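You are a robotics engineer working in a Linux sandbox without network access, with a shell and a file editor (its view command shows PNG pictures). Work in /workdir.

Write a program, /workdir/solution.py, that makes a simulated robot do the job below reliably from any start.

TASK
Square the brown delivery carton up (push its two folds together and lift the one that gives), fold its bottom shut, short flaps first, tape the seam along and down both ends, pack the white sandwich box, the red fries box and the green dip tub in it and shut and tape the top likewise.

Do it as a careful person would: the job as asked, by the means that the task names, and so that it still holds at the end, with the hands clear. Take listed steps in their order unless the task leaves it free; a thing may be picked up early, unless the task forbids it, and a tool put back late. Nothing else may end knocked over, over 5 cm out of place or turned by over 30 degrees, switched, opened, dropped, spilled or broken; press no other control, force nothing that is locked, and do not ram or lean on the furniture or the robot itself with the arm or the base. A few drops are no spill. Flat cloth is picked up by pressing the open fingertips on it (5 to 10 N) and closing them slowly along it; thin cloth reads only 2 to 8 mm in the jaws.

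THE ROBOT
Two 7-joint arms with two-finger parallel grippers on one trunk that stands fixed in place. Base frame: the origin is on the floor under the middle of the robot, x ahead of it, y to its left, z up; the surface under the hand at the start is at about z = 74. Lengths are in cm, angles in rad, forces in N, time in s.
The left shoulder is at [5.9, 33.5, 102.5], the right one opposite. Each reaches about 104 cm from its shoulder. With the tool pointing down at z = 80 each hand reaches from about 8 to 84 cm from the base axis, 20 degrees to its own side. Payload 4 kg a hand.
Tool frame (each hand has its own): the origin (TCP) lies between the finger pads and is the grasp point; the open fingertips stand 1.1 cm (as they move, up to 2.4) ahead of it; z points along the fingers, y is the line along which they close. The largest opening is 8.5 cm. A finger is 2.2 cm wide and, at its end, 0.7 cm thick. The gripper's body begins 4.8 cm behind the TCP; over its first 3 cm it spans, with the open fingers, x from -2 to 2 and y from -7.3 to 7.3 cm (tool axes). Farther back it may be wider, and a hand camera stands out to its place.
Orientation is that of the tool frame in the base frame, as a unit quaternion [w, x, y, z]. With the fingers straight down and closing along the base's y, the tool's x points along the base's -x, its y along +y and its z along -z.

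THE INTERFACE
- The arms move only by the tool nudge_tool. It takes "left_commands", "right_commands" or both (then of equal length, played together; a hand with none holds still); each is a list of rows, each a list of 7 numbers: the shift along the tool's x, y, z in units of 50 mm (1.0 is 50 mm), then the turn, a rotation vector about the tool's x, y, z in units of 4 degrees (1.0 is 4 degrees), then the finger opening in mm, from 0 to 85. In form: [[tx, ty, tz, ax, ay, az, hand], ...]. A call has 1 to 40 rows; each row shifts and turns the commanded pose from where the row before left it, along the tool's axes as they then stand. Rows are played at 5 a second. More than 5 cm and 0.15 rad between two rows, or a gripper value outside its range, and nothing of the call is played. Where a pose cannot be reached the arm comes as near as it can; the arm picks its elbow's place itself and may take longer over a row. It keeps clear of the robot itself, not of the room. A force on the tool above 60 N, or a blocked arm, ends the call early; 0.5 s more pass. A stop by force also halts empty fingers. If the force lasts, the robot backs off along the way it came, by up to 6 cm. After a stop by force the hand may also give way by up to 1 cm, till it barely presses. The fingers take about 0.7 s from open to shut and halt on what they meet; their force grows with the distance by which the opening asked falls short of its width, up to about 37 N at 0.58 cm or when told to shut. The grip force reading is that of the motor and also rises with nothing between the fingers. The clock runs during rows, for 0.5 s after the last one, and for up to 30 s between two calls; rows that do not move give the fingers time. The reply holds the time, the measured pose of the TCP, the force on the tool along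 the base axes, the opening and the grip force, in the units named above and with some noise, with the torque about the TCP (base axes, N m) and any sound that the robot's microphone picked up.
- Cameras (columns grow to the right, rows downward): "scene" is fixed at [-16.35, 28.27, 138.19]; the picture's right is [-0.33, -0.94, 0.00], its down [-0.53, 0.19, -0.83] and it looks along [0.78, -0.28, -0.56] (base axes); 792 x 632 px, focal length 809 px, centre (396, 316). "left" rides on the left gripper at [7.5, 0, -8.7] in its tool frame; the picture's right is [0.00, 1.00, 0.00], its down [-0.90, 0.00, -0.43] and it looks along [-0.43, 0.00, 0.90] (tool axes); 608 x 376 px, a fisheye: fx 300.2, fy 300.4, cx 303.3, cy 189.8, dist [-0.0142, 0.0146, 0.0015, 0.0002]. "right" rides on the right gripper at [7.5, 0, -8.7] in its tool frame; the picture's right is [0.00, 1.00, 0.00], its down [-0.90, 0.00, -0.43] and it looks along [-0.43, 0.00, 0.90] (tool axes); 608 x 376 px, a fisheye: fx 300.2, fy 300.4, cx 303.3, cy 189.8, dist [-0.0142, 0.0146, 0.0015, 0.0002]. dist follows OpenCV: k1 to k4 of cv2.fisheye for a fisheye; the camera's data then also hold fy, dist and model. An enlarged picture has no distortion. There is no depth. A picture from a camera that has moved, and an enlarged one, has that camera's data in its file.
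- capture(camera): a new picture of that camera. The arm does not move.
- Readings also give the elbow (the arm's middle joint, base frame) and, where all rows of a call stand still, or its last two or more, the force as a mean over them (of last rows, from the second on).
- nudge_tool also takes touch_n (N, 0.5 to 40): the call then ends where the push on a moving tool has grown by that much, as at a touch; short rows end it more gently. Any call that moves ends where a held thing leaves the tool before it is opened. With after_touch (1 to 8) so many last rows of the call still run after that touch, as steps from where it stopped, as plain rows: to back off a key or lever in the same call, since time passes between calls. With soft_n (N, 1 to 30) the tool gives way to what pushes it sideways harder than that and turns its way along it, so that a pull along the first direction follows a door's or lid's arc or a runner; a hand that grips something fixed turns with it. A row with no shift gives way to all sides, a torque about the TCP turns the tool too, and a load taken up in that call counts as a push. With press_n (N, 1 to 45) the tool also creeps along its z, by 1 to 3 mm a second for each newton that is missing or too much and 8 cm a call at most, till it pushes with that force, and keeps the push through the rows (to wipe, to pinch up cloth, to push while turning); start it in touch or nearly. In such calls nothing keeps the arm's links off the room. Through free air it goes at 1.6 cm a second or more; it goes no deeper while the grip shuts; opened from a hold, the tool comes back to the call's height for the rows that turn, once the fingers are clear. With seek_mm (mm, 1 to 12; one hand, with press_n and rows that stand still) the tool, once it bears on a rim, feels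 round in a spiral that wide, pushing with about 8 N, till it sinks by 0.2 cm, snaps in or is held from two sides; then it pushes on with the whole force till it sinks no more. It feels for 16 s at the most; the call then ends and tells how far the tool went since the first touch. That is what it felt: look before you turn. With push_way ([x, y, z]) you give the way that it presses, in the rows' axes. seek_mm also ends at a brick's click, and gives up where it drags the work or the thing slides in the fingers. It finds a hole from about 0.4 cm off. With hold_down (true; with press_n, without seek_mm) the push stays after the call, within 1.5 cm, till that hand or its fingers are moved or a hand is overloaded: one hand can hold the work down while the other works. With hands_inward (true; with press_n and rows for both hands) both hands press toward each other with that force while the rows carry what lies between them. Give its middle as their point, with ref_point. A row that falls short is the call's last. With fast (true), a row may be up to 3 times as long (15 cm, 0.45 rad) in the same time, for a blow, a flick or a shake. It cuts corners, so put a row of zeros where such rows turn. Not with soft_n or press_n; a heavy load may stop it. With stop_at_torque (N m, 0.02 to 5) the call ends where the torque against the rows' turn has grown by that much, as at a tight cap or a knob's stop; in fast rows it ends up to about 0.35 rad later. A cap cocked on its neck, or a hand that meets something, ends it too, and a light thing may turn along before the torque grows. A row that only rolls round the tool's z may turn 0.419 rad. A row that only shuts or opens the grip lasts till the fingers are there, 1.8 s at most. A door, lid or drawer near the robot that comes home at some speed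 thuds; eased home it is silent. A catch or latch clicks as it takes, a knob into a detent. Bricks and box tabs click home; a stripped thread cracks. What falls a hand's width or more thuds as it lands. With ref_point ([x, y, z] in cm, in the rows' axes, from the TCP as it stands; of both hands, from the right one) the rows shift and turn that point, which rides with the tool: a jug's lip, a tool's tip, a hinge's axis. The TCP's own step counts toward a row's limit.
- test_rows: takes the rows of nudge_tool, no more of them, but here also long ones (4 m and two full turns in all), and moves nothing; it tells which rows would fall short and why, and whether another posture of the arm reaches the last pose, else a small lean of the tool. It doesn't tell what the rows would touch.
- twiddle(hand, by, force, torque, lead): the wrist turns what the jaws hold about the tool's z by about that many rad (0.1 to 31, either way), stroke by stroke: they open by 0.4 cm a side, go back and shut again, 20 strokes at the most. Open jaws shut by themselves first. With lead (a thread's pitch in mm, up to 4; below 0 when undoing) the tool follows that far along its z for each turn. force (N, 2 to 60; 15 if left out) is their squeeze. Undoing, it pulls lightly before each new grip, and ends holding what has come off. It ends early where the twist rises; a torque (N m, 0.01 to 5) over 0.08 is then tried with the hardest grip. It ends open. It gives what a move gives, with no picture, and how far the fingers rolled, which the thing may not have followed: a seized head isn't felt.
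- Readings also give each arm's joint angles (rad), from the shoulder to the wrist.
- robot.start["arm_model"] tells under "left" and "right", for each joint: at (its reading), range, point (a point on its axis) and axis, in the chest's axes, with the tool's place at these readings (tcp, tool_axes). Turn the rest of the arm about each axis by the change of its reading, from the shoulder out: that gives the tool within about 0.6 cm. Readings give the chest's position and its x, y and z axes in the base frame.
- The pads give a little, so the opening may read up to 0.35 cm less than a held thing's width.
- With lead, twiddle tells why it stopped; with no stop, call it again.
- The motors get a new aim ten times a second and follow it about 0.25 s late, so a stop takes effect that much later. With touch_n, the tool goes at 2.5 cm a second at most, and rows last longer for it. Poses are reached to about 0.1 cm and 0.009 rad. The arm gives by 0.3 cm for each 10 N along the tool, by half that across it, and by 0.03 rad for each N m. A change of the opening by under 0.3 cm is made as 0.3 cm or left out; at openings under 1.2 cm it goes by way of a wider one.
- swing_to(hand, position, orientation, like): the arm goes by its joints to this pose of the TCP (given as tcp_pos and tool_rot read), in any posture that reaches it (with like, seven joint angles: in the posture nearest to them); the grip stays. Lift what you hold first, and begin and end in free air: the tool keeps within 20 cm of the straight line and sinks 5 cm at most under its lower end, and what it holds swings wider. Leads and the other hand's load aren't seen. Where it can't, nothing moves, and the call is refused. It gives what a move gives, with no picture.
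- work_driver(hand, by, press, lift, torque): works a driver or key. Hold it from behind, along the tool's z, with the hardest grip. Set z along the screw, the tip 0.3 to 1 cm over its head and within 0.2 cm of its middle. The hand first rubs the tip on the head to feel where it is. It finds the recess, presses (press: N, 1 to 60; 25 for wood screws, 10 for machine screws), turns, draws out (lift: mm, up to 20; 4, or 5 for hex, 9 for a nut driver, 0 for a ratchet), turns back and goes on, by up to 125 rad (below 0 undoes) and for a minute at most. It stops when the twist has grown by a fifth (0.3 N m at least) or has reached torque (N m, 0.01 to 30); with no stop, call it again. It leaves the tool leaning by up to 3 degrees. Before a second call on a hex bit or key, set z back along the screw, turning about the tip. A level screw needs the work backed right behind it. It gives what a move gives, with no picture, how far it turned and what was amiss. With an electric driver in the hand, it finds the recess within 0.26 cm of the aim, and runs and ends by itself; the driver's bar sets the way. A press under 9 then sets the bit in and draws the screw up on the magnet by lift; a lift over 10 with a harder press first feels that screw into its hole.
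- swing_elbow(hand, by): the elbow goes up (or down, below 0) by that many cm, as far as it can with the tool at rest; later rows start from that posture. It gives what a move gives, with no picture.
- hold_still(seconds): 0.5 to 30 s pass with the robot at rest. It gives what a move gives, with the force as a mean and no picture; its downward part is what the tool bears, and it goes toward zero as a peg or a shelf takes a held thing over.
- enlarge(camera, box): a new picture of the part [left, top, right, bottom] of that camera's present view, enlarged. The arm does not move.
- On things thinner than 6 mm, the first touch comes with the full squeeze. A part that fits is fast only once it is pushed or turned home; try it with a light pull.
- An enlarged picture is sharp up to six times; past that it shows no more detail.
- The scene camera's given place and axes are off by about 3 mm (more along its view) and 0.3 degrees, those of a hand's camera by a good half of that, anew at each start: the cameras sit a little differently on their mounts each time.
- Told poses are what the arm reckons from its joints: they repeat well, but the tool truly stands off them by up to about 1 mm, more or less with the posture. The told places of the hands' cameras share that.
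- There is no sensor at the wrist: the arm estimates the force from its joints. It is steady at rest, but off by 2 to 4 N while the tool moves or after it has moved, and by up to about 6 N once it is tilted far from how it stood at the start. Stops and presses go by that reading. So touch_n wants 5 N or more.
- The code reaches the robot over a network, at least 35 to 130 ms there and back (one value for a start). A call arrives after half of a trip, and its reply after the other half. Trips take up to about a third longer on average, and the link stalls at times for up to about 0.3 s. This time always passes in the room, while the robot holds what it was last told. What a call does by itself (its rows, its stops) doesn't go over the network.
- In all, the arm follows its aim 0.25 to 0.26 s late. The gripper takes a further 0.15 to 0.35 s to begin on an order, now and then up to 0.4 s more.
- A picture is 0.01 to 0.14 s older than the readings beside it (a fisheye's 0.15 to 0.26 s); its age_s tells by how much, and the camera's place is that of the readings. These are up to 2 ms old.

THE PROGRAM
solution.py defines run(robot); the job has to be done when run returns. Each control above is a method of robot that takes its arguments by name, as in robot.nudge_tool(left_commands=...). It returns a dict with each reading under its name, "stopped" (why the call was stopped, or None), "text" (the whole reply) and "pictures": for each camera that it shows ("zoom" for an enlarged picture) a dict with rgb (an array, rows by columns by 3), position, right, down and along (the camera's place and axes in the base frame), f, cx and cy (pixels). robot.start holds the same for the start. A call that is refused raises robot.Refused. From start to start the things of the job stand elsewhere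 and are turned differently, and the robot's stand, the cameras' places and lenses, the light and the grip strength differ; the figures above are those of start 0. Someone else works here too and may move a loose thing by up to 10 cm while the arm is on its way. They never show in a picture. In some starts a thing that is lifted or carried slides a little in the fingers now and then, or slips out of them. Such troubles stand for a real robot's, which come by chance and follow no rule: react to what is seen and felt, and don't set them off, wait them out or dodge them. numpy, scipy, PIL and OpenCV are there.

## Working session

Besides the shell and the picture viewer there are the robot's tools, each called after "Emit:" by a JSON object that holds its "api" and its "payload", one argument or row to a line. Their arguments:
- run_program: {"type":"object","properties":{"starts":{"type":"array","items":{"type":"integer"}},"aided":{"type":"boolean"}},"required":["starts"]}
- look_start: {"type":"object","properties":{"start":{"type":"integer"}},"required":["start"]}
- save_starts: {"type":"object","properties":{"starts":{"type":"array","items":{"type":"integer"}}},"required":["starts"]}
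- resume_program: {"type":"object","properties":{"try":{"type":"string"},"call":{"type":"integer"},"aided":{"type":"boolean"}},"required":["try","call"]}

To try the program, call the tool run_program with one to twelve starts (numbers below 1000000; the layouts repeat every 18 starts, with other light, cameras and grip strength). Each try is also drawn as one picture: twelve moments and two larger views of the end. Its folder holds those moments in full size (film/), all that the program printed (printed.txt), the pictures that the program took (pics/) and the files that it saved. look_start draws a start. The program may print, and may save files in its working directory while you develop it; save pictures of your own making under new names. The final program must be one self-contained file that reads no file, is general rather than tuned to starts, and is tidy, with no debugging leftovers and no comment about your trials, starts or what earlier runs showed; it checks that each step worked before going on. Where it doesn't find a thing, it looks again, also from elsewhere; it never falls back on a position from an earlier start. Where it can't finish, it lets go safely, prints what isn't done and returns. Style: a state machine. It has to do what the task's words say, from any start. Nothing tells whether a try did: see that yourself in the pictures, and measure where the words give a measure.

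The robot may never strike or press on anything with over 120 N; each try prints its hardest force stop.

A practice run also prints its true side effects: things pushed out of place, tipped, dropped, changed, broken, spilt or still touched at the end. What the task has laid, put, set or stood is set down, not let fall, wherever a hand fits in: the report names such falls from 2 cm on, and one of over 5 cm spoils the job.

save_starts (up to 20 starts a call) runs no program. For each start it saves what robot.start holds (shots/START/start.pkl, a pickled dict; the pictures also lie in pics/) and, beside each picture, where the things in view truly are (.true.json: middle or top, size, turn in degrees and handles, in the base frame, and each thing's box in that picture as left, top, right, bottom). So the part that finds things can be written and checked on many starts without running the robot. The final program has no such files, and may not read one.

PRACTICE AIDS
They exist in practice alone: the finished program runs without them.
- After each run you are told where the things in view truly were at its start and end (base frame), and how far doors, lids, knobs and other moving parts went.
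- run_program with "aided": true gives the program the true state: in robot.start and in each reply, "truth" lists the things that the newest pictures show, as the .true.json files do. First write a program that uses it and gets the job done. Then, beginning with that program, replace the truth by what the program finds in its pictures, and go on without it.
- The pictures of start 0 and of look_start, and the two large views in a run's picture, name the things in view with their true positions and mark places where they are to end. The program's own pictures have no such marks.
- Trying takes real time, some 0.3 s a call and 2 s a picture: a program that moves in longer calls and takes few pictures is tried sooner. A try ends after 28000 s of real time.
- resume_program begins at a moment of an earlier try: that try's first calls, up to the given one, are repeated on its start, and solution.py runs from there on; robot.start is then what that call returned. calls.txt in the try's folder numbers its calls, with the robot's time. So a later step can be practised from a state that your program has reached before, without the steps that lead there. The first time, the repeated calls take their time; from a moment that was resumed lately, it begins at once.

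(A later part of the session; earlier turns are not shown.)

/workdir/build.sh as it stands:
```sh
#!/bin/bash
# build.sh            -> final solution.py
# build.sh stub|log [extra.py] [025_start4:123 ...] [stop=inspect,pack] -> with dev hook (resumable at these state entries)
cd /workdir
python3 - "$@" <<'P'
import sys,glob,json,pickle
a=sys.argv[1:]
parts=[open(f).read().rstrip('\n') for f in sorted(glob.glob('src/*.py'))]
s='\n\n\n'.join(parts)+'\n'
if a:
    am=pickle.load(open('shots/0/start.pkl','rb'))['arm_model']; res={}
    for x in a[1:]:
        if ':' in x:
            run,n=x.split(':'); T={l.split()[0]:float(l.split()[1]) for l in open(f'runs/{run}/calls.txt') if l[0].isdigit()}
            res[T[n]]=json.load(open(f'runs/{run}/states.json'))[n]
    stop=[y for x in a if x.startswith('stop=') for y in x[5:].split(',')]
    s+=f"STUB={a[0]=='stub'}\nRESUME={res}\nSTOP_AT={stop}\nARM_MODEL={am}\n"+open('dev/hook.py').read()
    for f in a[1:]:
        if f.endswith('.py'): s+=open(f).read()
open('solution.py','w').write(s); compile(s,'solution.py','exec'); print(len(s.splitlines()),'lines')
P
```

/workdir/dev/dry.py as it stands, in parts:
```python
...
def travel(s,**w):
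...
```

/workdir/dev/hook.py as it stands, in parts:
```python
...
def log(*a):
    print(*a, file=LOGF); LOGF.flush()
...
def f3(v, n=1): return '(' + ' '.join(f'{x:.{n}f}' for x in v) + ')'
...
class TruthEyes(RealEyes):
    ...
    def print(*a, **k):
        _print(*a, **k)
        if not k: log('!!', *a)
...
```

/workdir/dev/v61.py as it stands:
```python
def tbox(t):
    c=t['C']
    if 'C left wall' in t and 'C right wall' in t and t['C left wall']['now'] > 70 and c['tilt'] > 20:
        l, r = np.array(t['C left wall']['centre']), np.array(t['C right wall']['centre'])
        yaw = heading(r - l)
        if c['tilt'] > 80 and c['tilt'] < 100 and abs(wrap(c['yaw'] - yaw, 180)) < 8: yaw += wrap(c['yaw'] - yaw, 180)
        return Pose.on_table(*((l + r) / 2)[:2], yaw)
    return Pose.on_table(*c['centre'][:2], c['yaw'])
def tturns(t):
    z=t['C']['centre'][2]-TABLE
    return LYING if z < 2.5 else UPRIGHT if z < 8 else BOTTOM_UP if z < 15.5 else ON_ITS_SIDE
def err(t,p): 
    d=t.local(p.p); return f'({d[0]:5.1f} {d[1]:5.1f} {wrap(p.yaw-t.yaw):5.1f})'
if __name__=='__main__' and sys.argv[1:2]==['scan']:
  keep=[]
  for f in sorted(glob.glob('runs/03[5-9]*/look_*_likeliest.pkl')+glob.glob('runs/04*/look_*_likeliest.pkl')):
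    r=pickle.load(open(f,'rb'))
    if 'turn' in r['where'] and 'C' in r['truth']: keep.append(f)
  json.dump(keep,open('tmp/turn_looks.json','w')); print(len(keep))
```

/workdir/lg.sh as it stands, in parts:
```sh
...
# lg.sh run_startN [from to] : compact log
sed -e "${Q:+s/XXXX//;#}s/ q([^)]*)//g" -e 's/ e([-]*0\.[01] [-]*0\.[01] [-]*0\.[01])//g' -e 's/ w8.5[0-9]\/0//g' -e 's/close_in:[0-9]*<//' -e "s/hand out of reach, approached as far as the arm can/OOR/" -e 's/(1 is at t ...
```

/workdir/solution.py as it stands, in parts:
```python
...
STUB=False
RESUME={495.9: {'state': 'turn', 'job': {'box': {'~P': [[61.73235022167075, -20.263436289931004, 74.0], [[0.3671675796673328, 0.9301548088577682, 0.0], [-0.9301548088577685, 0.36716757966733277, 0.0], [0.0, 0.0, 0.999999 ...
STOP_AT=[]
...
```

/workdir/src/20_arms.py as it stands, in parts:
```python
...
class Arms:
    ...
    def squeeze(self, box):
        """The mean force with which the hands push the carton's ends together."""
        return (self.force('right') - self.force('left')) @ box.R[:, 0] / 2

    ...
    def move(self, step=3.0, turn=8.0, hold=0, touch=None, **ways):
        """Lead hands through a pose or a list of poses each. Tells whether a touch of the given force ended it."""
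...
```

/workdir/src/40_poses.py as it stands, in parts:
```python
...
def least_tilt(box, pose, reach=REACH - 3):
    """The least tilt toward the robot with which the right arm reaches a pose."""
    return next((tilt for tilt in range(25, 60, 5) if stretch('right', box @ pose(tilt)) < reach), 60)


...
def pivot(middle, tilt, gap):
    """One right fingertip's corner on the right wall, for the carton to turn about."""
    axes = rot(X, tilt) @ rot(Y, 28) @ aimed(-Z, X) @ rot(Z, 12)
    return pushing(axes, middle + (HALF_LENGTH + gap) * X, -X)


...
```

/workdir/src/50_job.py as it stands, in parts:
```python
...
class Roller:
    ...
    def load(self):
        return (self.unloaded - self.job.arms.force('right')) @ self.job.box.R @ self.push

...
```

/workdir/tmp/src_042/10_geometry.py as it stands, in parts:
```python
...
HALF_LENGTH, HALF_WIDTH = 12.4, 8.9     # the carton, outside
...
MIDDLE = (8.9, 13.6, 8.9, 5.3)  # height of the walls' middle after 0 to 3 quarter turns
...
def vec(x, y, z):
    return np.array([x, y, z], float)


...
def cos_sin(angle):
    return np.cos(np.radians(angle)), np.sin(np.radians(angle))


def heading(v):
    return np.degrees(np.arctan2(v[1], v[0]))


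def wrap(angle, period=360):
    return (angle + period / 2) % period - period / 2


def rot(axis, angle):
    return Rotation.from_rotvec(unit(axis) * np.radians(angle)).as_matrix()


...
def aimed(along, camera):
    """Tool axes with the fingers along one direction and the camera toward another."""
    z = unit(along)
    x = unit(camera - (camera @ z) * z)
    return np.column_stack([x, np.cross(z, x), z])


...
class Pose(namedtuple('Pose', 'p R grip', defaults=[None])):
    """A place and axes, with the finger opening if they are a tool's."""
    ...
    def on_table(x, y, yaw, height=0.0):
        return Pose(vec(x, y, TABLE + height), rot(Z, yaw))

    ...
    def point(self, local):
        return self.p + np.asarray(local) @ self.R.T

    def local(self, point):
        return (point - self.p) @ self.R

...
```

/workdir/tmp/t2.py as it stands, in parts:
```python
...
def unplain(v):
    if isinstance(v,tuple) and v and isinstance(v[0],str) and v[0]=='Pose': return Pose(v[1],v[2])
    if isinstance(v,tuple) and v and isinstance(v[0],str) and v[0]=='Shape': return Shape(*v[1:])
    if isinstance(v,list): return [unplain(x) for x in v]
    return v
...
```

```bash
cd /workdir; grep -E "FINE|see |!!|fine_move|^\[" runs/044_start284/log.txt | sed -E 's/ q\([^)]*\)//g; s/=>.* d\(/ d(/; s/back/K/g; s/front/F/g; s/left/L/g; s/right/R/g; s/ top flap/t/g; s/ wall/w/g' | tr -d "'" | cut -c1-250; cat tmp/v62.out | awk '$3 ~ /^[23]\//' | cut -c1-200
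```

```text
[1] 499s close_in:148<carry:343 |r p(19.3 -0.1 18.9) e(0.8 4.9 -12.0) F(0 -0 -0)  d(0.2 -0.0) 0 t90
[2] 505s close_in:148<carry:343 swing_to |l p(-19.4 -0.8 18.0) e(3.1 1.5 -7.9) F(2 1 -2) w8.52/0 like(0.0 -0.0 0.0 -0.0 -0.0 0.0 -0.0)
[3] 507s close_in:148<carry:343 |l p(-19.4 -0.8 18.0) e(0.0 0.0 0.0) F(2 1 -2) w6.04/0
   see carton  (61.7 -19.7) -70 err(-0.7 0.2) -1.5 (0.96 0.81 84888.20) 1.5s
[7] 510s carry:345<turn:311 |l p(-16.3 -0.8 14.1) e(2.6 0.5 -3.9) F(2 1 -3) w6.04/0 |r p(16.5 -0.2 15.1) e(-3.3 -0.2 -3.8) F(1 1 1)  d(0.7 -0.2) 2 t90
[8] 512s carry:346<turn:311 |l p(-14.1 -0.7 14.0) e(2.2 0.1 -0.0) F(-3 3 1) w6.08/0 |r p(14.5 -0.3 15.1) e(-2.0 -0.1 -0.0) F(6 -2 1)  d(0.2 -0.2) 2 t90
[9] 513s carry:350<turn:311 |l p(-14.1 -0.7 15.2) e(-0.3 0.1 1.1) F(-3 2 -0) w6.08/1 |r p(14.5 -0.3 16.2) e(0.4 -0.1 1.1) F(6 -2 -1)
   FINE 0 90 {Kw: (0.0 8.5 14.8), Rw: (12.4 0.0 14.8), Lw: (-12.0 -0.5 14.7), Kt: (0.0 8.4 5.4) 1, Rt: (12.4 0.0 5.8) -0, Ft: (0.4 -8.9 5.4) -0, Lt: (-12.0 -0.5 5.8) -0}
[10] 514s carry:350<turn:311 |l p(-14.0 -0.7 16.3) e(-0.1 0.1 1.0) F(-5 1 -2) w6.08/1 |r p(14.6 -0.3 17.3) e(0.6 -0.1 1.0) F(6 -1 -2)  d(0.3 -0.2) 1 t93
   FINE 1 93 {Kw: (0.2 8.5 15.3), Rw: (12.5 -0.0 15.8), Lw: (-11.9 -0.3 15.6), Kt: (0.3 8.0 6.0) 1, Rt: (12.6 -0.4 6.9) -0, Ft: (0.5 -9.3 6.8) -0, Lt: (-11.8 -0.7 6.7) -0}
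[11] 515s carry:350<turn:311 |l p(-13.9 -0.8 17.1) e(-0.2 0.1 0.7) F(-4 1 -1) w6.08/1 |r p(14.8 -0.4 18.1) e(0.6 -0.2 0.7) F(6 -1 -2)  d(0.5 -0.2) 1 t96
   FINE 2 96 {Kw: (0.4 8.5 15.5), Rw: (12.7 -0.1 16.6), Lw: (-11.8 -0.2 16.3), Kt: (0.6 7.3 6.2) 1, Rt: (12.8 -1.1 7.7) -0, Ft: (0.6 -9.8 8.0) -0, Lt: (-11.6 -1.3 7.3) -0}
[12] 516s carry:350<turn:311 |l p(-13.8 -0.8 17.8) e(-0.2 0.1 0.6) F(-3 -0 -2) w6.08/1 |r p(14.9 -0.5 18.6) e(0.5 -0.1 0.5) F(6 -2 -1)  d(0.6 -0.1) 1 t99
   FINE 3 99 {Kw: (0.6 8.4 15.5), Rw: (12.7 -0.1 17.2), Lw: (-11.6 -0.2 16.7), Kt: (0.7 6.8 6.3) 1, Rt: (12.9 -1.6 8.3) -0, Ft: (0.7 -10.2 9.1) -0, Lt: (-11.4 -1.6 7.8) -0}
[13] 517s carry:350<turn:311 |l p(-13.6 -0.8 18.1) e(-0.2 0.1 0.2) F(-2 1 -0) w6.08/1 |r p(15.1 -0.6 18.9) e(0.6 -0.2 0.2) F(6 -1 -1)  d(0.7 -0.3) -0 t102
   FINE 4 102 {Kw: (0.8 8.2 15.2), Rw: (12.9 -0.3 17.4), Lw: (-11.4 -0.3 16.6), Kt: (1.1 6.1 6.0) 1, Rt: (13.1 -2.2 8.7) -0, Ft: (1.0 -10.8 9.7) -0, Lt: (-11.2 -2.2 7.8) -0}
[14] 518s carry:350<turn:311 |l p(-13.5 -0.8 18.1) e(-0.2 0.1 -0.1) F(-6 2 -2) w6.08/1 |r p(15.2 -0.6 18.9) e(0.6 -0.2 -0.0) F(7 -0 -0)  d(0.9 -0.3) 0 t107
   FINE 5 107 {Kw: (1.0 7.9 14.4), Rw: (13.0 -0.2 17.5), Lw: (-11.2 -0.3 16.5), Kt: (1.3 5.0 5.5) 1, Rt: (13.4 -3.0 8.9) -0, Ft: (1.1 -11.5 10.6) -0, Lt: (-11.0 -3.0 7.9) -0}
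[15] 519s carry:350<turn:311 |l p(-13.4 -0.8 17.9) e(-0.2 0.1 -0.3) F(-4 2 -1) w6.08/1 |r p(15.3 -0.6 18.6) e(0.6 -0.1 -0.3) F(6 -1 0)  d(1.0 -0.4) 1 t114
   FINE 6 114 {Kw: (1.1 7.6 13.2), Rw: (13.2 -0.3 17.2), Lw: (-11.2 -0.5 16.2), Kt: (1.5 3.7 4.7) 1, Rt: (13.6 -3.9 9.0) -0, Ft: (1.3 -12.2 11.6) -0, Lt: (-10.8 -4.1 7.9) -0}
[16] 520s carry:350<turn:311 |l p(-13.2 -0.8 17.5) e(-0.1 0.1 -0.5) F(-7 1 2) w6.08/1 |r p(15.5 -0.7 18.1) e(0.6 -0.2 -0.5) F(7 -1 1)  d(1.2 -0.5) 0 t115
   FINE 7 115 {Kw: (1.2 7.3 12.6), Rw: (13.4 -0.4 16.7), Lw: (-11.0 -0.6 15.9), Kt: (1.6 3.1 4.2) 2, Rt: (13.6 -4.3 8.6) -0, Ft: (1.4 -12.4 11.6) -0, Lt: (-10.7 -4.5 7.8) -0}
[17] 521s carry:350<turn:311 |l p(-13.0 -0.8 16.7) e(-0.1 0.1 -0.7) F(-4 -0 2) w6.12/1 |r p(15.7 -0.7 17.3) e(0.6 -0.1 -0.7) F(7 0 1)  d(1.4 -0.6) 1 t114
   FINE 8 114 {Kw: (1.2 7.4 12.3), Rw: (13.5 -0.4 15.9), Lw: (-10.8 -0.8 15.7), Kt: (1.4 3.3 3.9) 5, Rt: (13.6 -4.1 7.7) -0, Ft: (1.5 -12.4 10.7) -0, Lt: (-10.7 -4.4 7.5) -0}
[18] 522s carry:350<turn:311 |l p(-12.9 -0.8 15.7) e(-0.2 0.0 -0.9) F(-5 1 1) w6.12/2 |r p(15.8 -0.8 16.5) e(0.6 -0.1 -0.7) F(6 -1 5)  d(1.4 -0.7) 1 t111
   FINE 9 111 {Kw: (1.2 7.4 12.2), Rw: (13.6 -0.5 15.3), Lw: (-10.7 -0.9 15.3), Kt: (1.4 3.4 3.8) 10, Rt: (13.7 -3.7 6.9) -0, Ft: (1.6 -12.2 9.6) -0, Lt: (-10.8 -4.1 6.9) -0}
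[19] 523s carry:350<turn:311 |l p(-12.8 -0.9 14.5) e(-0.2 -0.0 -1.0) F(-8 -0 4) w6.20/3 |r p(15.9 -0.9 15.1) e(0.6 -0.2 -1.0) F(6 -0 4)  d(1.5 -1.0) 1 t109
   FINE 10 109 {Kw: (1.4 7.1 12.4), Rw: (13.7 -0.8 15.2), Lw: (-10.6 -1.3 15.2), Kt: (1.4 3.4 3.8) 10, Rt: (13.7 -3.8 6.7) 0, Ft: (1.8 -12.3 9.2) -0, Lt: (-10.7 -4.3 6.7) -0}
[20] 524s carry:350<turn:311 |l p(-12.6 -0.9 12.8) e(-0.1 -0.1 -1.4) F(-8 -1 3) w6.12/1 |r p(16.0 -0.9 13.6) e(0.6 -0.1 -1.2) F(6 0 2)  d(1.7 -1.6) 1 t103
   FINE 11 103 {Kw: (1.6 6.8 12.8), Rw: (13.9 -1.4 14.7), Lw: (-10.4 -1.8 14.7), Kt: (1.7 3.9 4.0) 12, Rt: (13.9 -3.3 6.0) 0, Ft: (1.9 -12.2 7.5) -0, Lt: (-10.5 -3.8 6.0) -1}
[21] 526s carry:350<turn:311 |l p(-12.6 -0.9 10.9) e(-0.2 -0.1 -1.7) F(-1 -0 0) w6.00/1 |r p(16.2 -1.0 11.9) e(0.6 -0.1 -1.5) F(2 0 -0) STOP stopped in row 2 (L hand): the held thing L the tool; the commanded pose is now the measured one  d(1.8 -2.4)
   FINE 12 90 {Kw: (1.7 6.3 13.6), Rw: (14.0 -2.2 13.6), Lw: (-10.3 -2.7 13.6), Kt: (1.7 6.1 4.3) 1, Rt: (14.0 -2.2 4.7) 0, Ft: (2.0 -11.1 4.3) -0, Lt: (-10.3 -2.7 4.7) 0}
[22] 528s carry:351<turn:311 |l p(-12.4 -0.8 10.0) e(0.1 0.1 -0.9) F(-7 -0 5) w6.12/2 |r p(16.2 -0.9 10.8) e(-0.0 0.1 -1.0) F(8 -0 5)  d(1.9 -2.5) 2 t90
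[23] 529s carry:352<turn:311 |l p(-13.6 -0.9 9.7) e(-1.4 -0.0 -0.0) F(1 -1 1) w5.96/0 |r p(17.1 -0.9 10.5) e(1.4 0.0 -0.0) F(-1 0 1)  d(1.7 -2.4) 2 t90
[24] 531s carry:353<turn:311 |l p(-17.7 -1.0 13.7) e(-4.0 -0.1 3.9) F(1 1 -2) w5.96/0 |r p(21.1 -0.8 14.4) e(3.8 0.1 3.8) F(1 1 -1)
   see likeliest  (2, 90, 0, 0, 0)  1.5s
!! the carton has not turned
035_start201 0237 2/2 guess(  0.0  -0.4  -1.1) fit(  0.1   0.5   0.5) truth/fit 0.97 ag [0.97 0.91] tails guess 1.40 0.00 fit 1.04 0.00 true 1.40 0.00
035_start201 0250 3/3 guess(  0.0  -0.0  -1.0) fit(  0.5   0.2   1.6) truth/fit 0.98 ag [0.96 0.81] tails guess 1.55 -0.02 fit 1.57 -0.10 true 1.57 -0.02
035_start202 0206 2/2 guess(  0.1  -1.0  -1.3) fit( -0.3   0.5   1.4) truth/fit 0.98 ag [0.95 0.94] tails guess 0.86 0.00 fit 0.89 0.00 true 0.95 0.00
035_start202 0219 3/3 guess(  0.1  -0.1  -1.0) fit(  0.3  -0.2   4.9) truth/fit 0.98 ag [0.95 0.9 ] tails guess 1.54 -0.01 fit 1.51 -0.06 true 1.56 -0.01
035_start203 0192 2/2 guess(  0.0  -0.2  -1.2) fit(  0.2   0.3   0.4) truth/fit 0.99 ag [0.96 0.93] tails guess 1.26 0.00 fit 0.51 0.00 true 1.32 0.00
035_start203 0205 3/3 guess(  0.0  -0.1  -1.0) fit(  0.1  -0.1   1.6) truth/fit 1.00 ag [0.95 0.85] tails guess 1.59 -0.11 fit 1.58 -0.06 true 1.58 -0.07
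035_start204 0199 2/2 guess(  0.0  -0.6  -0.7) fit( -0.3   0.4   1.5) truth/fit 0.98 ag [0.96 0.95] tails guess 1.63 0.00 fit 0.95 0.00 true 1.00 0.00
035_start204 0212 3/3 guess(  0.0  -0.0  -1.0) fit(  0.3   0.1   3.0) truth/fit 0.99 ag [0.95 0.85] tails guess 1.55 -0.01 fit 1.53 -0.07 true 1.56 -0.02
035_start208 0194 2/2 guess(  0.0  -0.1  -1.2) fit(  0.2   0.7  -0.6) truth/fit 0.97 ag [0.95 0.97] tails guess 1.44 0.00 fit 0.57 0.00 true 1.39 0.00
035_start208 0207 3/3 guess(  0.1   0.1  -1.0) fit( -0.1   0.4  -1.0) truth/fit 0.99 ag [0.94 0.92] tails guess 1.54 -0.04 fit 1.50 -0.08 true 1.53 -0.03
035_start209 0191 2/2 guess(  0.2  -1.7   0.7) fit( -0.1   0.2   2.9) truth/fit 0.99 ag [0.94 0.96] tails guess 1.59 0.00 fit 0.96 0.00 true 0.99 0.00
035_start209 0209 2/3 guess(  0.0   2.9  -0.3) fit( -0.7   4.4   4.1) truth/fit 1.05 ag [0.91 0.88] tails guess -0.05 0.00 fit -0.08 0.00 true -0.07 0.01
035_start209 0230 2/3 guess( -0.0   1.0  -0.3) fit( -1.1   2.7  22.6) truth/fit 1.15 ag [0.88 0.68] tails guess -0.10 0.00 fit -0.31 -0.00 true -0.06 0.00
035_start209 0248 2/3 guess(  0.1   1.0  -0.3) fit( -1.4   3.3  25.3) truth/fit 1.14 ag [0.89 0.67] tails guess -0.06 0.00 fit -0.31 0.00 true -0.07 0.00
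035_start209 0269 2/3 guess( -0.1   1.0  -0.8) fit( -1.2   3.3  24.2) truth/fit 1.14 ag [0.89 0.68] tails guess -0.09 0.00 fit -0.25 -0.02 true -0.07 0.00
035_start211 0196 2/2 guess(  0.0  -0.3  -1.2) fit( -0.0   0.4  -0.1) truth/fit 0.98 ag [0.98 0.94] tails guess 1.44 0.00 fit 1.33 0.00 true 1.46 0.00
035_start211 0209 3/3 guess(  0.0  -0.1  -1.0) fit(  0.2   0.1   1.0) truth/fit 1.00 ag [0.96 0.88] tails guess 1.58 -0.01 fit 1.58 -0.10 true 1.58 -0.02
035_start213 0201 2/2 guess(  0.0  -0.1  -1.0) fit(  0.1   0.0   0.6) truth/fit 1.00 ag [0.96 0.91] tails guess 0.80 0.00 fit 1.35 0.00 true 0.79 0.00
035_start213 0214 3/3 guess(  0.0  -0.0  -1.0) fit( -0.3   0.1  -1.7) truth/fit 1.00 ag [0.96 0.85] tails guess 1.62 -0.11 fit 1.62 -0.04 true 1.62 -0.08
035_start214 0227 2/2 guess(  0.0  -0.1  -1.2) fit(  0.2   0.3  -0.6) truth/fit 0.99 ag [0.97 0.97] tails guess 1.34 0.00 fit 0.89 0.00 true 1.54 0.00
035_start214 0240 3/3 guess(  0.1  -0.0  -1.0) fit(  0.2  -0.0   1.0) truth/fit 1.00 ag [0.95 0.89] tails guess 1.57 -0.02 fit 1.57 -0.08 true 1.57 -0.08
035_start215 0217 2/2 guess(  0.1  -0.3  -0.4) fit( -0.2   0.1   0.7) truth/fit 0.99 ag [0.98 0.9 ] tails guess 1.47 0.00 fit 0.88 0.00 true 0.96 0.00
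035_start215 0230 3/3 guess(  0.1  -0.2   0.0) fit(  0.1  -0.1   2.0) truth/fit 0.99 ag [0.97 0.84] tails guess 1.51 -0.13 fit 1.53 -0.06 true 1.51 -0.08
035_start216 0207 2/2 guess(  0.1  -0.2  -1.1) fit( -0.0   0.4   0.5) truth/fit 0.98 ag [0.96 0.95] tails guess 0.92 0.00 fit 0.93 0.00 true 0.97 0.00
035_start216 0220 3/3 guess( -0.0  -0.2  -1.0) fit( -0.2   0.2   0.3) truth/fit 0.99 ag [0.95 0.9 ] tails guess 1.59 -0.02 fit 1.60 -0.10 true 1.60 -0.02
039_start250 0217 2/2 guess(  0.2  -0.2  -0.7) fit(  0.0   0.2   0.9) truth/fit 0.99 ag [0.96 0.95] tails guess 0.92 0.00 fit 0.88 0.00 true 0.94 0.00
039_start250 0230 3/3 guess(  0.0  -0.1  -1.0) fit(  0.2  -0.0   1.0) truth/fit 1.00 ag [0.95 0.9 ] tails guess 1.55 -0.02 fit 1.55 -0.08 true 1.55 -0.12
039_start252 0194 2/2 guess(  0.1   0.1  -0.9) fit(  0.3   0.3   1.2) truth/fit 0.99 ag [0.95 0.91] tails guess 1.01 0.00 fit 1.39 0.00 true 1.48 0.00
039_start252 0207 3/3 guess(  0.0  -0.0  -1.0) fit(  0.4  -0.4   3.6) truth/fit 0.99 ag [0.94 0.88] tails guess 1.59 -0.08 fit 1.53 -0.07 true 1.61 -0.07
039_start253 0190 2/2 guess(  0.1   0.0  -0.8) fit(  0.0   0.3   0.9) truth/fit 0.99 ag [0.97 0.94] tails guess 0.78 0.00 fit 1.18 0.00 true 1.20 0.00
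039_start253 0203 3/3 guess(  0.1  -0.1  -1.0) fit( -0.3   0.0   0.3) truth/fit 0.99 ag [0.97 0.85] tails guess 1.55 -0.03 fit 1.54 -0.15 true 1.54 -0.11
039_start254 0206 2/2 guess(  0.2  -0.2  -1.0) fit(  0.1   0.4   0.0) truth/fit 0.99 ag [0.96 0.95] tails guess 1.57 0.00 fit 1.16 0.00 true 1.50 0.00
039_start254 0219 3/3 guess(  0.1  -0.1  -1.0) fit(  0.1   0.1   0.3) truth/fit 1.00 ag [0.94 0.93] tails guess 1.51 -0.09 fit 1.51 -0.07 true 1.51 -0.08
039_start255 0228 2/2 guess( -0.1  -0.2  -1.4) fit(  0.0   0.3   1.3) truth/fit 0.99 ag [0.97 0.93] tails guess 0.75 0.00 fit 0.90 0.00 true 0.97 0.00
039_start255 0241 3/3 guess(  0.0  -0.1  -1.0) fit(  0.4   0.0   2.3) truth/fit 0.99 ag [0.96 0.85] tails guess 1.57 -0.18 fit 1.54 -0.06 true 1.57 -0.09
039_start257 0196 2/2 guess(  0.1  -0.3  -1.4) fit(  0.1   0.2   1.3) truth/fit 0.99 ag [0.96 0.9 ] tails guess 1.38 0.00 fit 1.56 0.00 true 1.37 0.00
039_start257 0209 3/3 guess(  0.1  -0.1  -1.0) fit(  0.1  -0.1   3.0) truth/fit 0.99 ag [0.96 0.85] tails guess 1.68 -0.03 fit 1.65 -0.09 true 1.67 -0.02
039_start259 0203 2/2 guess(  0.1  -0.3  -0.9) fit(  0.1   0.2   0.2) truth/fit 0.99 ag [0.96 0.89] tails guess 1.35 0.00 fit 1.24 0.00 true 1.36 0.00
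039_start259 0216 3/3 guess(  0.1  -0.1   0.0) fit( -0.2  -0.0   0.7) truth/fit 1.00 ag [0.96 0.82] tails guess 1.62 -0.04 fit 1.62 -0.20 true 1.62 -0.04
039_start261 0199 2/2 guess(  0.1  -0.5  -1.0) fit(  0.1   0.5  -1.0) truth/fit 0.99 ag [0.96 0.84] tails guess 1.25 0.00 fit 0.45 0.15 true 0.80 0.00
039_start261 0212 3/3 guess(  0.1  -0.1  -1.0) fit( -0.3  -0.1   1.0) truth/fit 1.00 ag [0.96 0.8 ] tails guess 1.65 -0.12 fit 1.64 -0.08 true 1.65 -0.08
039_start263 0287 2/2 guess(  0.0  -0.2  -0.7) fit( -0.2   0.5   0.9) truth/fit 0.98 ag [0.95 0.95] tails guess 0.88 0.00 fit 0.75 0.00 true 0.90 0.00
039_start263 0300 3/3 guess(  0.0  -0.1  -1.0) fit(  0.1  -0.1   3.6) truth/fit 0.99 ag [0.94 0.9 ] tails guess 1.50 -0.11 fit 1.41 -0.07 true 1.49 -0.08
039_start264 0233 2/2 guess(  0.0  -0.1  -1.2) fit(  0.3   0.3  -0.1) truth/fit 0.99 ag [0.97 0.96] tails guess 0.80 0.00 fit 0.74 0.00 true 1.03 0.00
039_start264 0246 3/3 guess(  0.1   0.0  -1.0) fit( -0.2   0.1   0.3) truth/fit 0.99 ag [0.96 0.85] tails guess 1.50 -0.03 fit 1.49 -0.04 true 1.50 -0.03
039_start265 0193 2/2 guess( -0.1  -0.3  -0.8) fit(  0.1   0.1  -0.2) truth/fit 1.00 ag [0.97 0.94] tails guess 1.29 0.00 fit 0.82 0.00 true 1.40 0.00
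039_start265 0206 3/3 guess(  0.1  -0.1   0.0) fit(  0.1  -0.1   0.7) truth/fit 1.00 ag [0.96 0.87] tails guess 1.57 -0.15 fit 1.57 -0.10 true 1.58 -0.12
039_start266 0204 2/2 guess(  0.0  -0.2  -0.5) fit(  0.0   0.3   1.6) truth/fit 0.98 ag [0.97 0.9 ] tails guess 0.82 0.00 fit 0.56 0.00 true 0.81 0.00
039_start266 0217 3/3 guess(  0.1  -0.1  -1.0) fit( -0.5   0.0   1.6) truth/fit 0.99 ag [0.97 0.82] tails guess 1.55 -0.08 fit 1.57 -0.10 true 1.56 -0.07
042_start252 0193 2/2 guess(  0.1  -0.1  -0.9) fit(  0.3   0.3   1.8) truth/fit 0.99 ag [0.95 0.91] tails guess 0.99 0.00 fit 1.32 0.00 true 1.02 0.00
042_start252 0206 3/3 guess(  0.2   0.2  -1.0) fit(  0.6  -0.2   3.0) truth/fit 0.99 ag [0.94 0.87] tails guess 1.60 -0.07 fit 1.48 -0.05 true 1.59 -0.10
042_start257 0193 2/2 guess(  0.1  -0.2  -1.1) fit(  0.1   0.3   0.5) truth/fit 0.99 ag [0.97 0.9 ] tails guess 1.51 0.00 fit 1.49 0.00 true 1.49 0.00
042_start257 0206 3/3 guess(  0.1   0.1  -1.0) fit(  0.1  -0.2   3.0) truth/fit 0.99 ag [0.96 0.88] tails guess 1.64 -0.02 fit 1.62 -0.10 true 1.65 -0.03
042_start263 0197 2/2 guess(  0.0  -1.1  -1.4) fit( -0.1   0.5   1.3) truth/fit 0.98 ag [0.94 0.94] tails guess 0.91 0.00 fit 1.00 0.05 true 0.98 0.10
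042_start263 0210 3/3 guess(  0.0  -0.3   0.0) fit(  0.3  -0.2   4.0) truth/fit 0.99 ag [0.94 0.91] tails guess 1.49 -0.02 fit 1.42 -0.05 true 1.48 -0.14
042_start270 0189 2/2 guess(  0.1  -0.1  -0.8) fit(  0.1   0.2   0.3) truth/fit 1.00 ag [0.97 0.93] tails guess 1.45 0.00 fit 1.35 0.00 true 1.39 0.00
042_start270 0202 3/3 guess(  0.1  -0.0  -1.0) fit(  0.1  -0.0   0.3) truth/fit 1.00 ag [0.96 0.89] tails guess 1.55 -0.01 fit 1.55 -0.10 true 1.55 -0.07
042_start271 0196 2/2 guess( -0.1  -0.3  -1.3) fit( -0.0   0.2   0.9) truth/fit 0.98 ag [0.98 0.9 ] tails guess 1.20 0.00 fit 1.27 0.00 true 1.34 0.00
042_start271 0209 3/3 guess(  0.0  -0.2  -1.0) fit( -0.4   0.3  -0.3) truth/fit 0.99 ag [0.98 0.81] tails guess 1.55 -0.04 fit 1.57 -0.05 true 1.56 -0.04
042_start273 0246 2/2 guess(  0.2  -0.1  -0.9) fit(  0.1   0.4   1.3) truth/fit 0.98 ag [0.96 0.89] tails guess 1.42 0.00 fit 0.73 0.00 true 1.47 0.00
042_start273 0259 3/3 guess(  0.0  -0.0  -1.0) fit(  0.4  -0.0   3.0) truth/fit 0.98 ag [0.96 0.86] tails guess 1.61 -0.15 fit 1.54 -0.05 true 1.61 -0.13
042_start274 0197 2/2 guess(  0.0  -0.2  -1.1) fit(  0.1   0.3  -1.1) truth/fit 0.99 ag [0.97 0.95] tails guess 1.58 0.00 fit 0.84 0.00 true 1.66 0.00
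042_start274 0210 3/3 guess(  0.0   0.0  -1.0) fit(  0.5  -0.1   1.6) truth/fit 1.00 ag [0.95 0.89] tails guess 1.58 -0.12 fit 1.54 -0.07 true 1.58 -0.10
042_start275 0196 2/2 guess(  0.1  -0.2  -1.1) fit(  0.2   0.0  -0.0) truth/fit 0.99 ag [0.98 0.91] tails guess 1.49 0.00 fit 1.57 0.00 true 1.53 0.00
042_start275 0209 3/3 guess(  0.0   0.0  -1.0) fit(  0.1  -0.0  -0.3) truth/fit 1.00 ag [0.97 0.85] tails guess 1.61 -0.02 fit 1.60 -0.12 true 1.61 -0.13
042_start276 0203 2/2 guess(  0.1  -0.4  -0.9) fit(  0.1  -0.1   0.7) truth/fit 1.00 ag [0.97 0.93] tails guess 1.44 0.00 fit 1.67 0.00 true 1.09 0.00
042_start276 0216 3/3 guess(  0.1  -0.1  -1.0) fit(  0.3  -0.2   1.0) truth/fit 0.99 ag [0.96 0.87] tails guess 1.55 -0.09 fit 1.54 -0.08 true 1.55 -0.11
042_start277 0200 2/2 guess(  0.0  -1.8  -1.1) fit(  0.1   0.1   0.6) truth/fit 0.99 ag [0.97 0.91] tails guess 1.21 0.00 fit 0.82 0.00 true 0.82 0.00
042_start277 0213 3/3 guess(  0.0  -0.1  -1.0) fit( -0.1   0.1  -1.0) truth/fit 1.00 ag [0.97 0.83] tails guess 1.54 -0.04 fit 1.55 -0.04 true 1.55 -0.04
042_start278 0196 2/2 guess(  0.0  -0.1  -1.4) fit( -0.0   0.4  -0.8) truth/fit 0.99 ag [0.96 0.95] tails guess 1.37 0.00 fit 0.99 0.00 true 1.47 0.00
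042_start278 0209 3/3 guess(  0.1  -0.1  -1.0) fit( -0.3   0.3  -1.0) truth/fit 0.99 ag [0.96 0.91] tails guess 1.56 -0.09 fit 1.57 -0.06 true 1.55 -0.06
043_start257 0193 2/2 guess(  0.1  -0.0  -1.1) fit(  0.2   0.5  -0.5) truth/fit 0.98 ag [0.97 0.9 ] tails guess 1.37 0.00 fit 1.04 0.00 true 1.52 0.00
043_start257 0206 3/3 guess(  0.1   0.0  -1.0) fit(  0.2  -0.1   3.0) truth/fit 0.99 ag [0.96 0.88] tails guess 1.64 -0.02 fit 1.62 -0.09 true 1.64 -0.01
043_start272 0197 2/2 guess( -0.0  -2.3  -0.9) fit(  0.2  -1.6  29.6) truth/fit 1.09 ag [0.95 0.55] tails guess 1.44 0.00 fit 0.00 0.00 true 1.18 0.02
043_start273 0225 2/2 guess(  0.1  -0.0  -1.1) fit(  0.2   0.5   1.0) truth/fit 0.98 ag [0.96 0.9 ] tails guess 1.43 0.00 fit 1.30 0.00 true 1.50 0.00
043_start273 0238 3/3 guess(  0.0   0.0  -2.0) fit(  0.5   0.0   2.6) truth/fit 0.98 ag [0.96 0.86] tails guess 1.59 -0.14 fit 1.46 -0.06 true 1.61 -0.12
043_start278 0199 2/2 guess( -0.0   0.0  -1.1) fit( -0.0   0.3   0.0) truth/fit 0.99 ag [0.96 0.96] tails guess 1.38 0.00 fit 1.43 0.00 true 1.46 0.00
043_start278 0212 3/3 guess(  0.1  -0.1  -1.0) fit( -0.2   0.3  -0.3) truth/fit 0.99 ag [0.96 0.89] tails guess 1.56 -0.10 fit 1.56 -0.06 true 1.55 -0.07
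043_start279 0193 2/2 guess(  0.0  -0.1  -0.8) fit(  0.0   0.1   1.4) truth/fit 0.99 ag [0.97 0.88] tails guess 0.82 0.00 fit 1.02 0.00 true 0.80 0.00
043_start279 0206 3/3 guess(  0.0  -0.0  -1.0) fit( -0.2   0.1  -0.3) truth/fit 1.00 ag [0.97 0.85] tails guess 1.58 -0.03 fit 1.58 -0.03 true 1.60 -0.03
043_start280 0194 2/2 guess(  0.1  -0.2  -0.7) fit(  0.1   0.1   1.5) truth/fit 0.99 ag [0.97 0.98] tails guess 0.76 0.00 fit 1.49 0.00 true 0.91 0.00
043_start280 0207 3/3 guess(  0.1  -0.1  -1.0) fit(  0.1   0.0   1.0) truth/fit 1.00 ag [0.96 0.91] tails guess 1.49 -0.03 fit 1.49 -0.11 true 1.50 -0.04
043_start281 0198 2/2 guess(  0.2  -0.3  -0.3) fit( -0.2   0.4   2.4) truth/fit 0.98 ag [0.96 0.95] tails guess 0.88 0.00 fit 0.70 0.00 true 0.92 0.00
043_start281 0211 3/3 guess(  0.0  -0.0  -1.0) fit( -0.1   0.2   1.6) truth/fit 0.99 ag [0.95 0.93] tails guess 1.51 -0.02 fit 1.53 -0.08 true 1.52 -0.02
043_start282 0196 2/2 guess(  0.1  -0.2  -1.1) fit(  0.3   0.0   1.1) truth/fit 0.98 ag [0.98 0.99] tails guess 0.85 0.00 fit 0.76 0.00 true 0.88 0.00
043_start282 0209 3/3 guess(  0.1  -0.1  -1.0) fit(  0.1  -0.1   0.3) truth/fit 1.00 ag [0.97 0.88] tails guess 1.56 -0.02 fit 1.56 -0.04 true 1.56 -0.04
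043_start283 0197 2/2 guess(  0.0  -0.2  -1.1) fit(  0.1   0.3  -0.5) truth/fit 0.99 ag [0.96 0.94] tails guess 1.47 0.00 fit 1.43 0.00 true 1.50 0.00
043_start283 0210 3/3 guess(  0.1  -0.1  -1.0) fit( -0.1   0.2  -1.0) truth/fit 1.00 ag [0.96 0.91] tails guess 1.57 -0.01 fit 1.57 -0.02 true 1.56 -0.12
043_start284 0231 2/1 guess( -0.1  -0.0  -0.2) fit( -5.2   4.7  47.7) truth/fit 1.08 ag [0.95 0.57] tails guess -0.01 0.00 fit 0.35 0.00 true -0.12 0.00
043_start285 0258 2/2 guess(  0.1  -0.2  -0.7) fit( -0.0   0.4  -0.2) truth/fit 0.99 ag [0.97 0.91] tails guess 1.29 0.00 fit 0.60 0.00 true 1.21 0.00
043_start285 0271 3/3 guess(  0.1  -0.0  -1.0) fit( -0.3   0.3  -0.3) truth/fit 0.99 ag [0.97 0.85] tails guess 1.39 -0.03 fit 1.39 -0.08 true 1.39 -0.08
043_start286 0221 2/2 guess(  0.0  -0.1  -0.8) fit( -0.1   0.1   0.8) truth/fit 0.99 ag [0.97 0.89] tails guess 1.27 0.00 fit 1.43 0.00 true 1.33 0.00
043_start286 0234 3/3 guess(  0.0  -0.1  -1.0) fit(  0.1  -0.1   2.3) truth/fit 0.99 ag [0.97 0.83] tails guess 1.59 -0.02 fit 1.59 -0.08 true 1.59 -0.15
```

```bash
cd /workdir; cat tmp/v62.out | awk '$3 ~ /^1\//' | cut -c1-110 | awk '{gsub(/[()]/," "); print}' | awk '{n++; for(i=5;i<=11;i++) if(i!=8){s[i]+=$i; q[i]+=$i*$i; if($i>M[i]||n==1)M[i]=$i; if($i<m[i]||n==1)m[i]=$i}} END{for(i=5;i<=11;i++) if(i!=8) printf "col%d mean %.2f sd %.2f min %.1f max %.1f\n", i, s[i]/n, sqrt(q[i]/n-(s[i]/n)^2), m[i], M[i]; print n}'
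cat dev/v61.py | sed '/^if __name__/,$d' > dev/v63.py; cat >> dev/v63.py <<'E'
import re,collections
rows=collections.defaultdict(list)
for d in sorted(glob.glob('runs/03[59]*')+glob.glob('runs/04[23]*')):
    for f in sorted(glob.glob(d+'/look_*_carton.pkl')):
        r=pickle.load(open(f,'rb'))
        if 'carry' not in r['where'] or 'C' not in r['truth']: continue
        g=unplain(r['guess']); sh=unplain(r['shape']); T=tbox(r['truth'])
        if tturns(r['truth'])!=sh.turns: continue
        p=T.local(g.p); rows[sh.turns].append((p[0],p[1],wrap(g.yaw-T.yaw),f))
for k,v in rows.items():
    a=np.array([x[:3] for x in v]); print(k,len(a),'median',np.median(a,0),'pct',np.percentile(a,[0,5,95,100],axis=0).T)
    for x in v:
        if abs(x[0])>1 or abs(x[1])>1 or abs(x[2])>3: print('   ',np.array(x[:3]),x[3])
E
./vt.sh v63; sed -n '/^def watching/,/^$/p' src/40_poses.py
```

```text
col5 mean 0.03 sd 0.06 min -0.1 max 0.2
col6 mean -0.02 sd 0.09 min -0.2 max 0.1
col7 mean -0.51 sd 0.53 min -2.0 max 0.0
col9 mean 0.08 sd 0.31 min -0.5 max 1.0
col10 mean 0.04 sd 0.12 min -0.2 max 0.3
col11 mean 1.05 sd 1.07 min -1.7 max 4.0
77
0 47 median [-0.62  0.11  0.46] pct [[-0.99 -0.93 -0.38 -0.2 ]
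 [-0.27 -0.15  0.34  0.36]
 [-0.39 -0.19  2.33  2.87]]
1 46 median [-0.11  0.11  0.12] pct [[-0.71 -0.42  0.17  0.23]
 [-0.2  -0.15  0.29  0.32]
 [-1.84 -0.93  1.22  1.56]]
2 43 median [0.09 0.27 0.65] pct [[-0.3  -0.21  0.28  0.32]
 [-0.11  0.03  0.48  0.65]
 [-1.1  -0.82  1.62  2.42]]
3 2 median [-1.55 -0.97 -0.35] pct [[-3.4  -3.21  0.11  0.29]
 [-1.94 -1.84 -0.09  0.  ]
 [-1.17 -1.09  0.39  0.47]]
    [-3.4  -1.94 -1.17] runs/039_start255/look_0432_carton.pkl
def watching(hand, deck):
    """A camera on the carton from beyond the hand's end of it."""
    if hand == 'left':
        return Pose(vec(-23, -2, deck + 7), aimed(vec(1, 0.1, -0.4), Z), 85)
    return Pose(vec(18, -5, deck + 12), rot(X, 25) @ rot(Y, 20) @ aimed(-Z, X), 85)
```

```bash
cd /workdir; cat > dev/x_grip.py <<'E'

def experiment(job, tap):
    arms = job.arms
    def tbox():
        t = tap.truth; l, r = np.array(t['C left wall']['centre']), np.array(t['C right wall']['centre'])
        return Pose.on_table(*((l + r) / 2)[:2], heading(r - l))
    def turner2(middle, roll, gap, bias):
        c, s = cos_sin(55)
        inward = rot(X, roll) @ -Z
        axes = rot(inward, bias) @ aimed(c * X + s * inward, -X)
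        return Pose(middle - (HALF_LENGTH + gap) * X - axes @ vec(-1.1, 0, 1.87), axes, 60)
    heights = MIDDLE[1], MIDDLE[2]
    first = True
    for err, bias, sq in TRIALS:
        T = tbox(); box = T @ Pose(0 * X, rot(Z, err)); job.box = box
        tilt = least_tilt(box, lambda tilt: pivot((heights[0] + 4) * Z, tilt, 3))
        def hands(*stages):
            ways = {'left': [], 'right': []}
            for share, lift, gap in stages:
                c, s = cos_sin(share * 90)
                middle = (heights[0] * c + heights[1] * s + lift) * Z
                ways['left'].append(box @ turner2(middle, 15 + 90 * (0.5 - share), gap, bias))
                ways['right'].append(box @ pivot(middle, tilt, gap))
            return ways
        if first:
            arms.travel(**hands((0, 4, 5), (0, 1, 0), (.5, 1, 0), (1, 1, 0))); first = False
            P = turner2(0 * X, 60, 0, 1); log('tips', f3(P.point(vec(0, 3, 1.87)), 2), f3(P.point(vec(0, -3, 1.87)), 2))
        arms.move(**hands((0, 0, 1.5)), step=2)
        arms.move(**hands((0, 0, -sq)), step=0.4, hold=3)
        aloft = [(share, 1.2, -sq) for share in np.linspace(0, 1, 13)][:6]
        arms.move(**hands(*aloft), step=1, turn=4)
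        t = tap.truth
        log('TRIAL', err, bias, sq, 'tilt', t['C']['tilt'] - 90, 'of 37.5', 'dz', round(t['C left wall']['centre'][2] - t['C right wall']['centre'][2], 1), 'yaw', round(wrap(tbox().yaw - T.yaw), 1), 'F', round(arms.squeeze(box), 1))
        arms.move(**hands(*aloft[::-1]), step=1, turn=4)
        arms.move(**hands((0, 0.1, -sq)), step=0.3, hold=2)
        arms.move(**hands((0, 0.1, 1.5)), step=0.4, hold=2)
TRIALS = [(e, b, s) for b, s in ((0, .5), (1, .5), (-1, .5), (0, .9)) for e in (-3, -1, 1, 3, 5)]
E
./build.sh log dev/x_grip.py 043_start284:216
```

```text
2290 lines
```

Emit:
{"api": "resume_program", "payload": {
  "try": "043_start284",
  "call": 216,
  "aided": true
}}

```text
start 284: the program ran to its end; ended at 772 s after 123 calls; force stops 0; side effects: none; picture: runs/045_start284/film.png
truly, at the start (base frame, cm): brown delivery carton middle [63.5, -22.5, 74.2], turned -90.0 degrees; white sandwich box middle [79.0, 22.5, 77.3], turned 2.0 degrees; brown delivery carton inside top [59.0, -22.5, 82.8], turned -90.0 degrees; red fries box middle [79.0, 13.0, 77.2], turned -3.0 degrees; green dip tub middle [79.0, 4.0, 77.1], turned 0.0 degrees; brown delivery carton back bottom flap middle [54.1, -39.5, 75.2], turned to 0.0 degrees (shut 90.0, open 0.0); brown delivery carton right bottom flap middle [54.5, -43.0, 74.5], turned to -0.0 degrees (shut 90.0, open 0.0); brown delivery carton back wall middle [63.5, -39.5, 75.2], turned to 178.0 degrees (shut 90.0, open 0.0); brown delivery carton front bottom flap middle [54.1, -22.5, 74.2], turned to 0.0 degrees (shut 90.0, open 0.0); brown delivery carton right wall middle [63.5, -43.0, 74.5], turned to 2.0 degrees (shut 90.0, open 0.0); brown delivery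 carton left bottom flap middle [54.5, -19.0, 74.9], turned to 0.0 degrees (shut 90.0, open 0.0); brown delivery carton left wall middle [63.5, -19.0, 74.9], turned to 2.0 degrees (shut 90.0, open 0.0); brown delivery carton back top flap middle [72.9, -39.5, 75.2], turned to 0.0 degrees (shut 90.0, open 0.0); brown delivery carton right top flap middle [72.5, -43.0, 74.5], turned to -0.0 degrees (shut 90.0, open 0.0); brown delivery carton front top flap middle [72.9, -22.5, 74.2], turned to 0.0 degrees (shut 90.0, open 0.0); brown delivery carton left top flap middle [72.5, -19.0, 74.9], turned to 0.0 degrees (shut 90.0, open 0.0)
truly, at the end (base frame, cm): brown delivery carton middle [59.2, -21.8, 87.6], turned -87.0 degrees; white sandwich box middle [79.0, 22.5, 77.3], turned 2.0 degrees; brown delivery carton inside top [67.9, -21.3, 92.1], turned -87.0 degrees; red fries box middle [79.0, 13.0, 77.2], turned -3.0 degrees; green dip tub middle [79.0, 4.0, 77.1], turned 0.0 degrees; brown delivery carton left wall middle [67.2, -9.1, 87.6], turned to 90.0 degrees (shut 90.0, open 0.0); brown delivery carton right wall middle [68.6, -33.4, 87.6], turned to 90.0 degrees (shut 90.0, open 0.0); brown delivery carton right bottom flap middle [68.3, -29.1, 92.3], turned to 89.7 degrees (shut 90.0, open 0.0); brown delivery carton left bottom flap middle [67.5, -13.4, 92.3], turned to 89.7 degrees (shut 90.0, open 0.0); brown delivery carton left top flap middle [67.2, -9.1, 78.7], turned to -0.0 degrees (shut 90.0, open 0.0); brown delivery carton right top flap middle [68.6, -33.4, 78.7], turned to 0.0 degrees (shut 90.0, open 0.0); brown delivery carton front bottom flap middle [63.5, -21.5, 92.8], turned to 89.5 degrees (shut 90.0, open 0.0); brown delivery carton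 back bottom flap middle [72.3, -21.0, 92.8], turned to 88.5 degrees (shut 90.0, open 0.0); brown delivery carton back wall middle [76.6, -20.8, 87.6], turned to 90.0 degrees (shut 90.0, open 0.0); brown delivery carton front top flap middle [59.2, -21.8, 78.3], turned to 0.1 degrees (shut 90.0, open 0.0); brown delivery carton back top flap middle [76.5, -20.8, 78.3], turned to 1.1 degrees (shut 90.0, open 0.0)
truly, parts that move: brown delivery carton back bottom flap turns from 90 (shut) to 0 (open) degrees: 0 at the start, 0 to 90.2 on the way, 88.5 at the end; brown delivery carton right bottom flap turns from 90 (shut) to 0 (open) degrees: -0 at the start, -0 to 89.9 on the way, 89.7 at the end; brown delivery carton back wall turns from 90 (shut) to 0 (open) degrees: 178 at the start, 90 to 178 on the way, 90 at the end; brown delivery carton front bottom flap turns from 90 (shut) to 0 (open) degrees: 0 at the start, 0 to 90 on the way, 89.5 at the end; brown delivery carton right wall turns from 90 (shut) to 0 (open) degrees: 2 at the start, 2 to 90 on the way, 90 at the end; brown delivery carton left bottom flap turns from 90 (shut) to 0 (open) degrees: 0 at the start, 0 to 89.9 on the way, 89.7 at the end; brown delivery carton left wall turns from 90 (shut) to 0 (open) degrees: 2 at the start, 2 to 90 on the way, 90 at the end; brown delivery carton back top flap turns from 90 (shut) to 0 (open) degrees: 0 at the start, 0 to 1.1 on the way, 1.1 at the end
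```

```bash
cd /workdir; grep -E "TRIAL|tips|Trace|Error" runs/045_start284/log.txt
```

```text
tips (-13.25 2.05 2.30) (-13.35 -0.95 -2.90)
TRIAL -3 0 0.5 tilt 1 of 37.5 dz -1.7 yaw -3.9 F 4.9
TRIAL -1 0 0.5 tilt 21 of 37.5 dz -1.1 yaw -1.7 F 4.1
TRIAL 1 0 0.5 tilt 31 of 37.5 dz -0.8 yaw 0.0 F 4.5
TRIAL 3 0 0.5 tilt 31 of 37.5 dz -0.8 yaw 1.4 F 5.2
TRIAL 5 0 0.5 tilt 27 of 37.5 dz -1.0 yaw 1.7 F 5.4
TRIAL -3 1 0.5 tilt 0 of 37.5 dz -1.6 yaw -4.1 F 5.3
TRIAL -1 1 0.5 tilt 9 of 37.5 dz -1.4 yaw -2.9 F 3.6
TRIAL 1 1 0.5 tilt 23 of 37.5 dz -1.1 yaw -0.9 F 5.1
TRIAL 3 1 0.5 tilt 29 of 37.5 dz -1.3 yaw 0.3 F 3.8
TRIAL 5 1 0.5 tilt 30 of 37.5 dz -1.0 yaw 1.7 F 4.1
TRIAL -3 -1 0.5 tilt 12 of 37.5 dz -1.0 yaw -2.3 F 3.3
TRIAL -1 -1 0.5 tilt 35 of 37.5 dz 0.1 yaw -0.2 F 4.8
TRIAL 1 -1 0.5 tilt 26 of 37.5 dz -0.1 yaw 1.4 F 3.7
TRIAL 3 -1 0.5 tilt 26 of 37.5 dz -0.3 yaw 1.4 F 5.1
TRIAL 5 -1 0.5 tilt 28 of 37.5 dz -0.9 yaw 1.7 F 5.5
TRIAL -3 0 0.9 tilt 15 of 37.5 dz -0.8 yaw -2.8 F 7.8
TRIAL -1 0 0.9 tilt 30 of 37.5 dz -0.3 yaw -0.9 F 6.4
TRIAL 1 0 0.9 tilt 36 of 37.5 dz -0.6 yaw 0.2 F 8.3
TRIAL 3 0 0.9 tilt 34 of 37.5 dz -1.1 yaw 1.2 F 9.5
TRIAL 5 0 0.9 tilt 23 of 37.5 dz -0.8 yaw 1.9 F 9.0
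```

```bash
cd /workdir; cp -r src tmp/src_043; cat dev/ed.py; sed -n '/^class Pose/,/^def /p' src/10_geometry.py | head -70; grep -n "tails\|likeliest" dev/*.py dry*.sh | grep -v "^dev/v" | head
```

```text
def edit(f,*pairs):
    f='/workdir/'+f; s=open(f).read()
    for a,b in pairs:
        assert s.count(a)>=1,(f,a)
        s=s.replace(a,b)
    open(f,'w').write(s)
def between(f,a,b,new):
    f='/workdir/'+f; s=open(f).read(); i=s.index(a); j=s.index(b,i) if b else len(s)
    open(f,'w').write(s[:i]+new+s[j:])
class Pose(namedtuple('Pose', 'p R grip', defaults=[None])):
    """A place and axes, with the finger opening if they are a tool's."""

    @staticmethod
    def on_table(x, y, yaw, height=0.0):
        return Pose(vec(x, y, TABLE + height), rot(Z, yaw))

    @property
    def yaw(self):
        return heading(self.R[:, 0])

    @property
    def wrist(self):
        return self.p - WRIST * self.R[:, 2]

    def __matmul__(self, other):
        return Pose(self.point(other.p), self.R @ other.R, other.grip)

    def inverse(self):
        return Pose(-self.R.T @ self.p, self.R.T)

    def point(self, local):
        return self.p + np.asarray(local) @ self.R.T

    def local(self, point):
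        return (point - self.p) @ self.R

    def moved(self, shift):
        return self._replace(p=self.p + shift)

    def opened(self, grip):
        return self._replace(grip=grip)

    def toward(self, other, share):
        turn = Rotation.from_rotvec(share * turn_between(self.R, other.R)).as_matrix()
        return Pose(self.p + share * (other.p - self.p), self.R @ turn, other.grip)

    def gap(self, other):
        """Distance and angle to another pose."""
        return np.linalg.norm(other.p - self.p), np.degrees(np.linalg.norm(turn_between(self.R, other.R)))


def stretch(hand, pose):
dev/dry.py:66:    def likeliest(s,box,shapes): return shapes[0],box
dev/dry2.py:58:    def likeliest(s,box,shapes): return shapes[0],box
dev/hook.py:161:    def likeliest(s, box, shapes):
dev/hook.py:167:            got.extend(RealEyes.likeliest(s, box, shapes)); return got[0]
dev/hook.py:168:        shape = s.both('likeliest', real, truth, guess=box, shapes=list(shapes))
```

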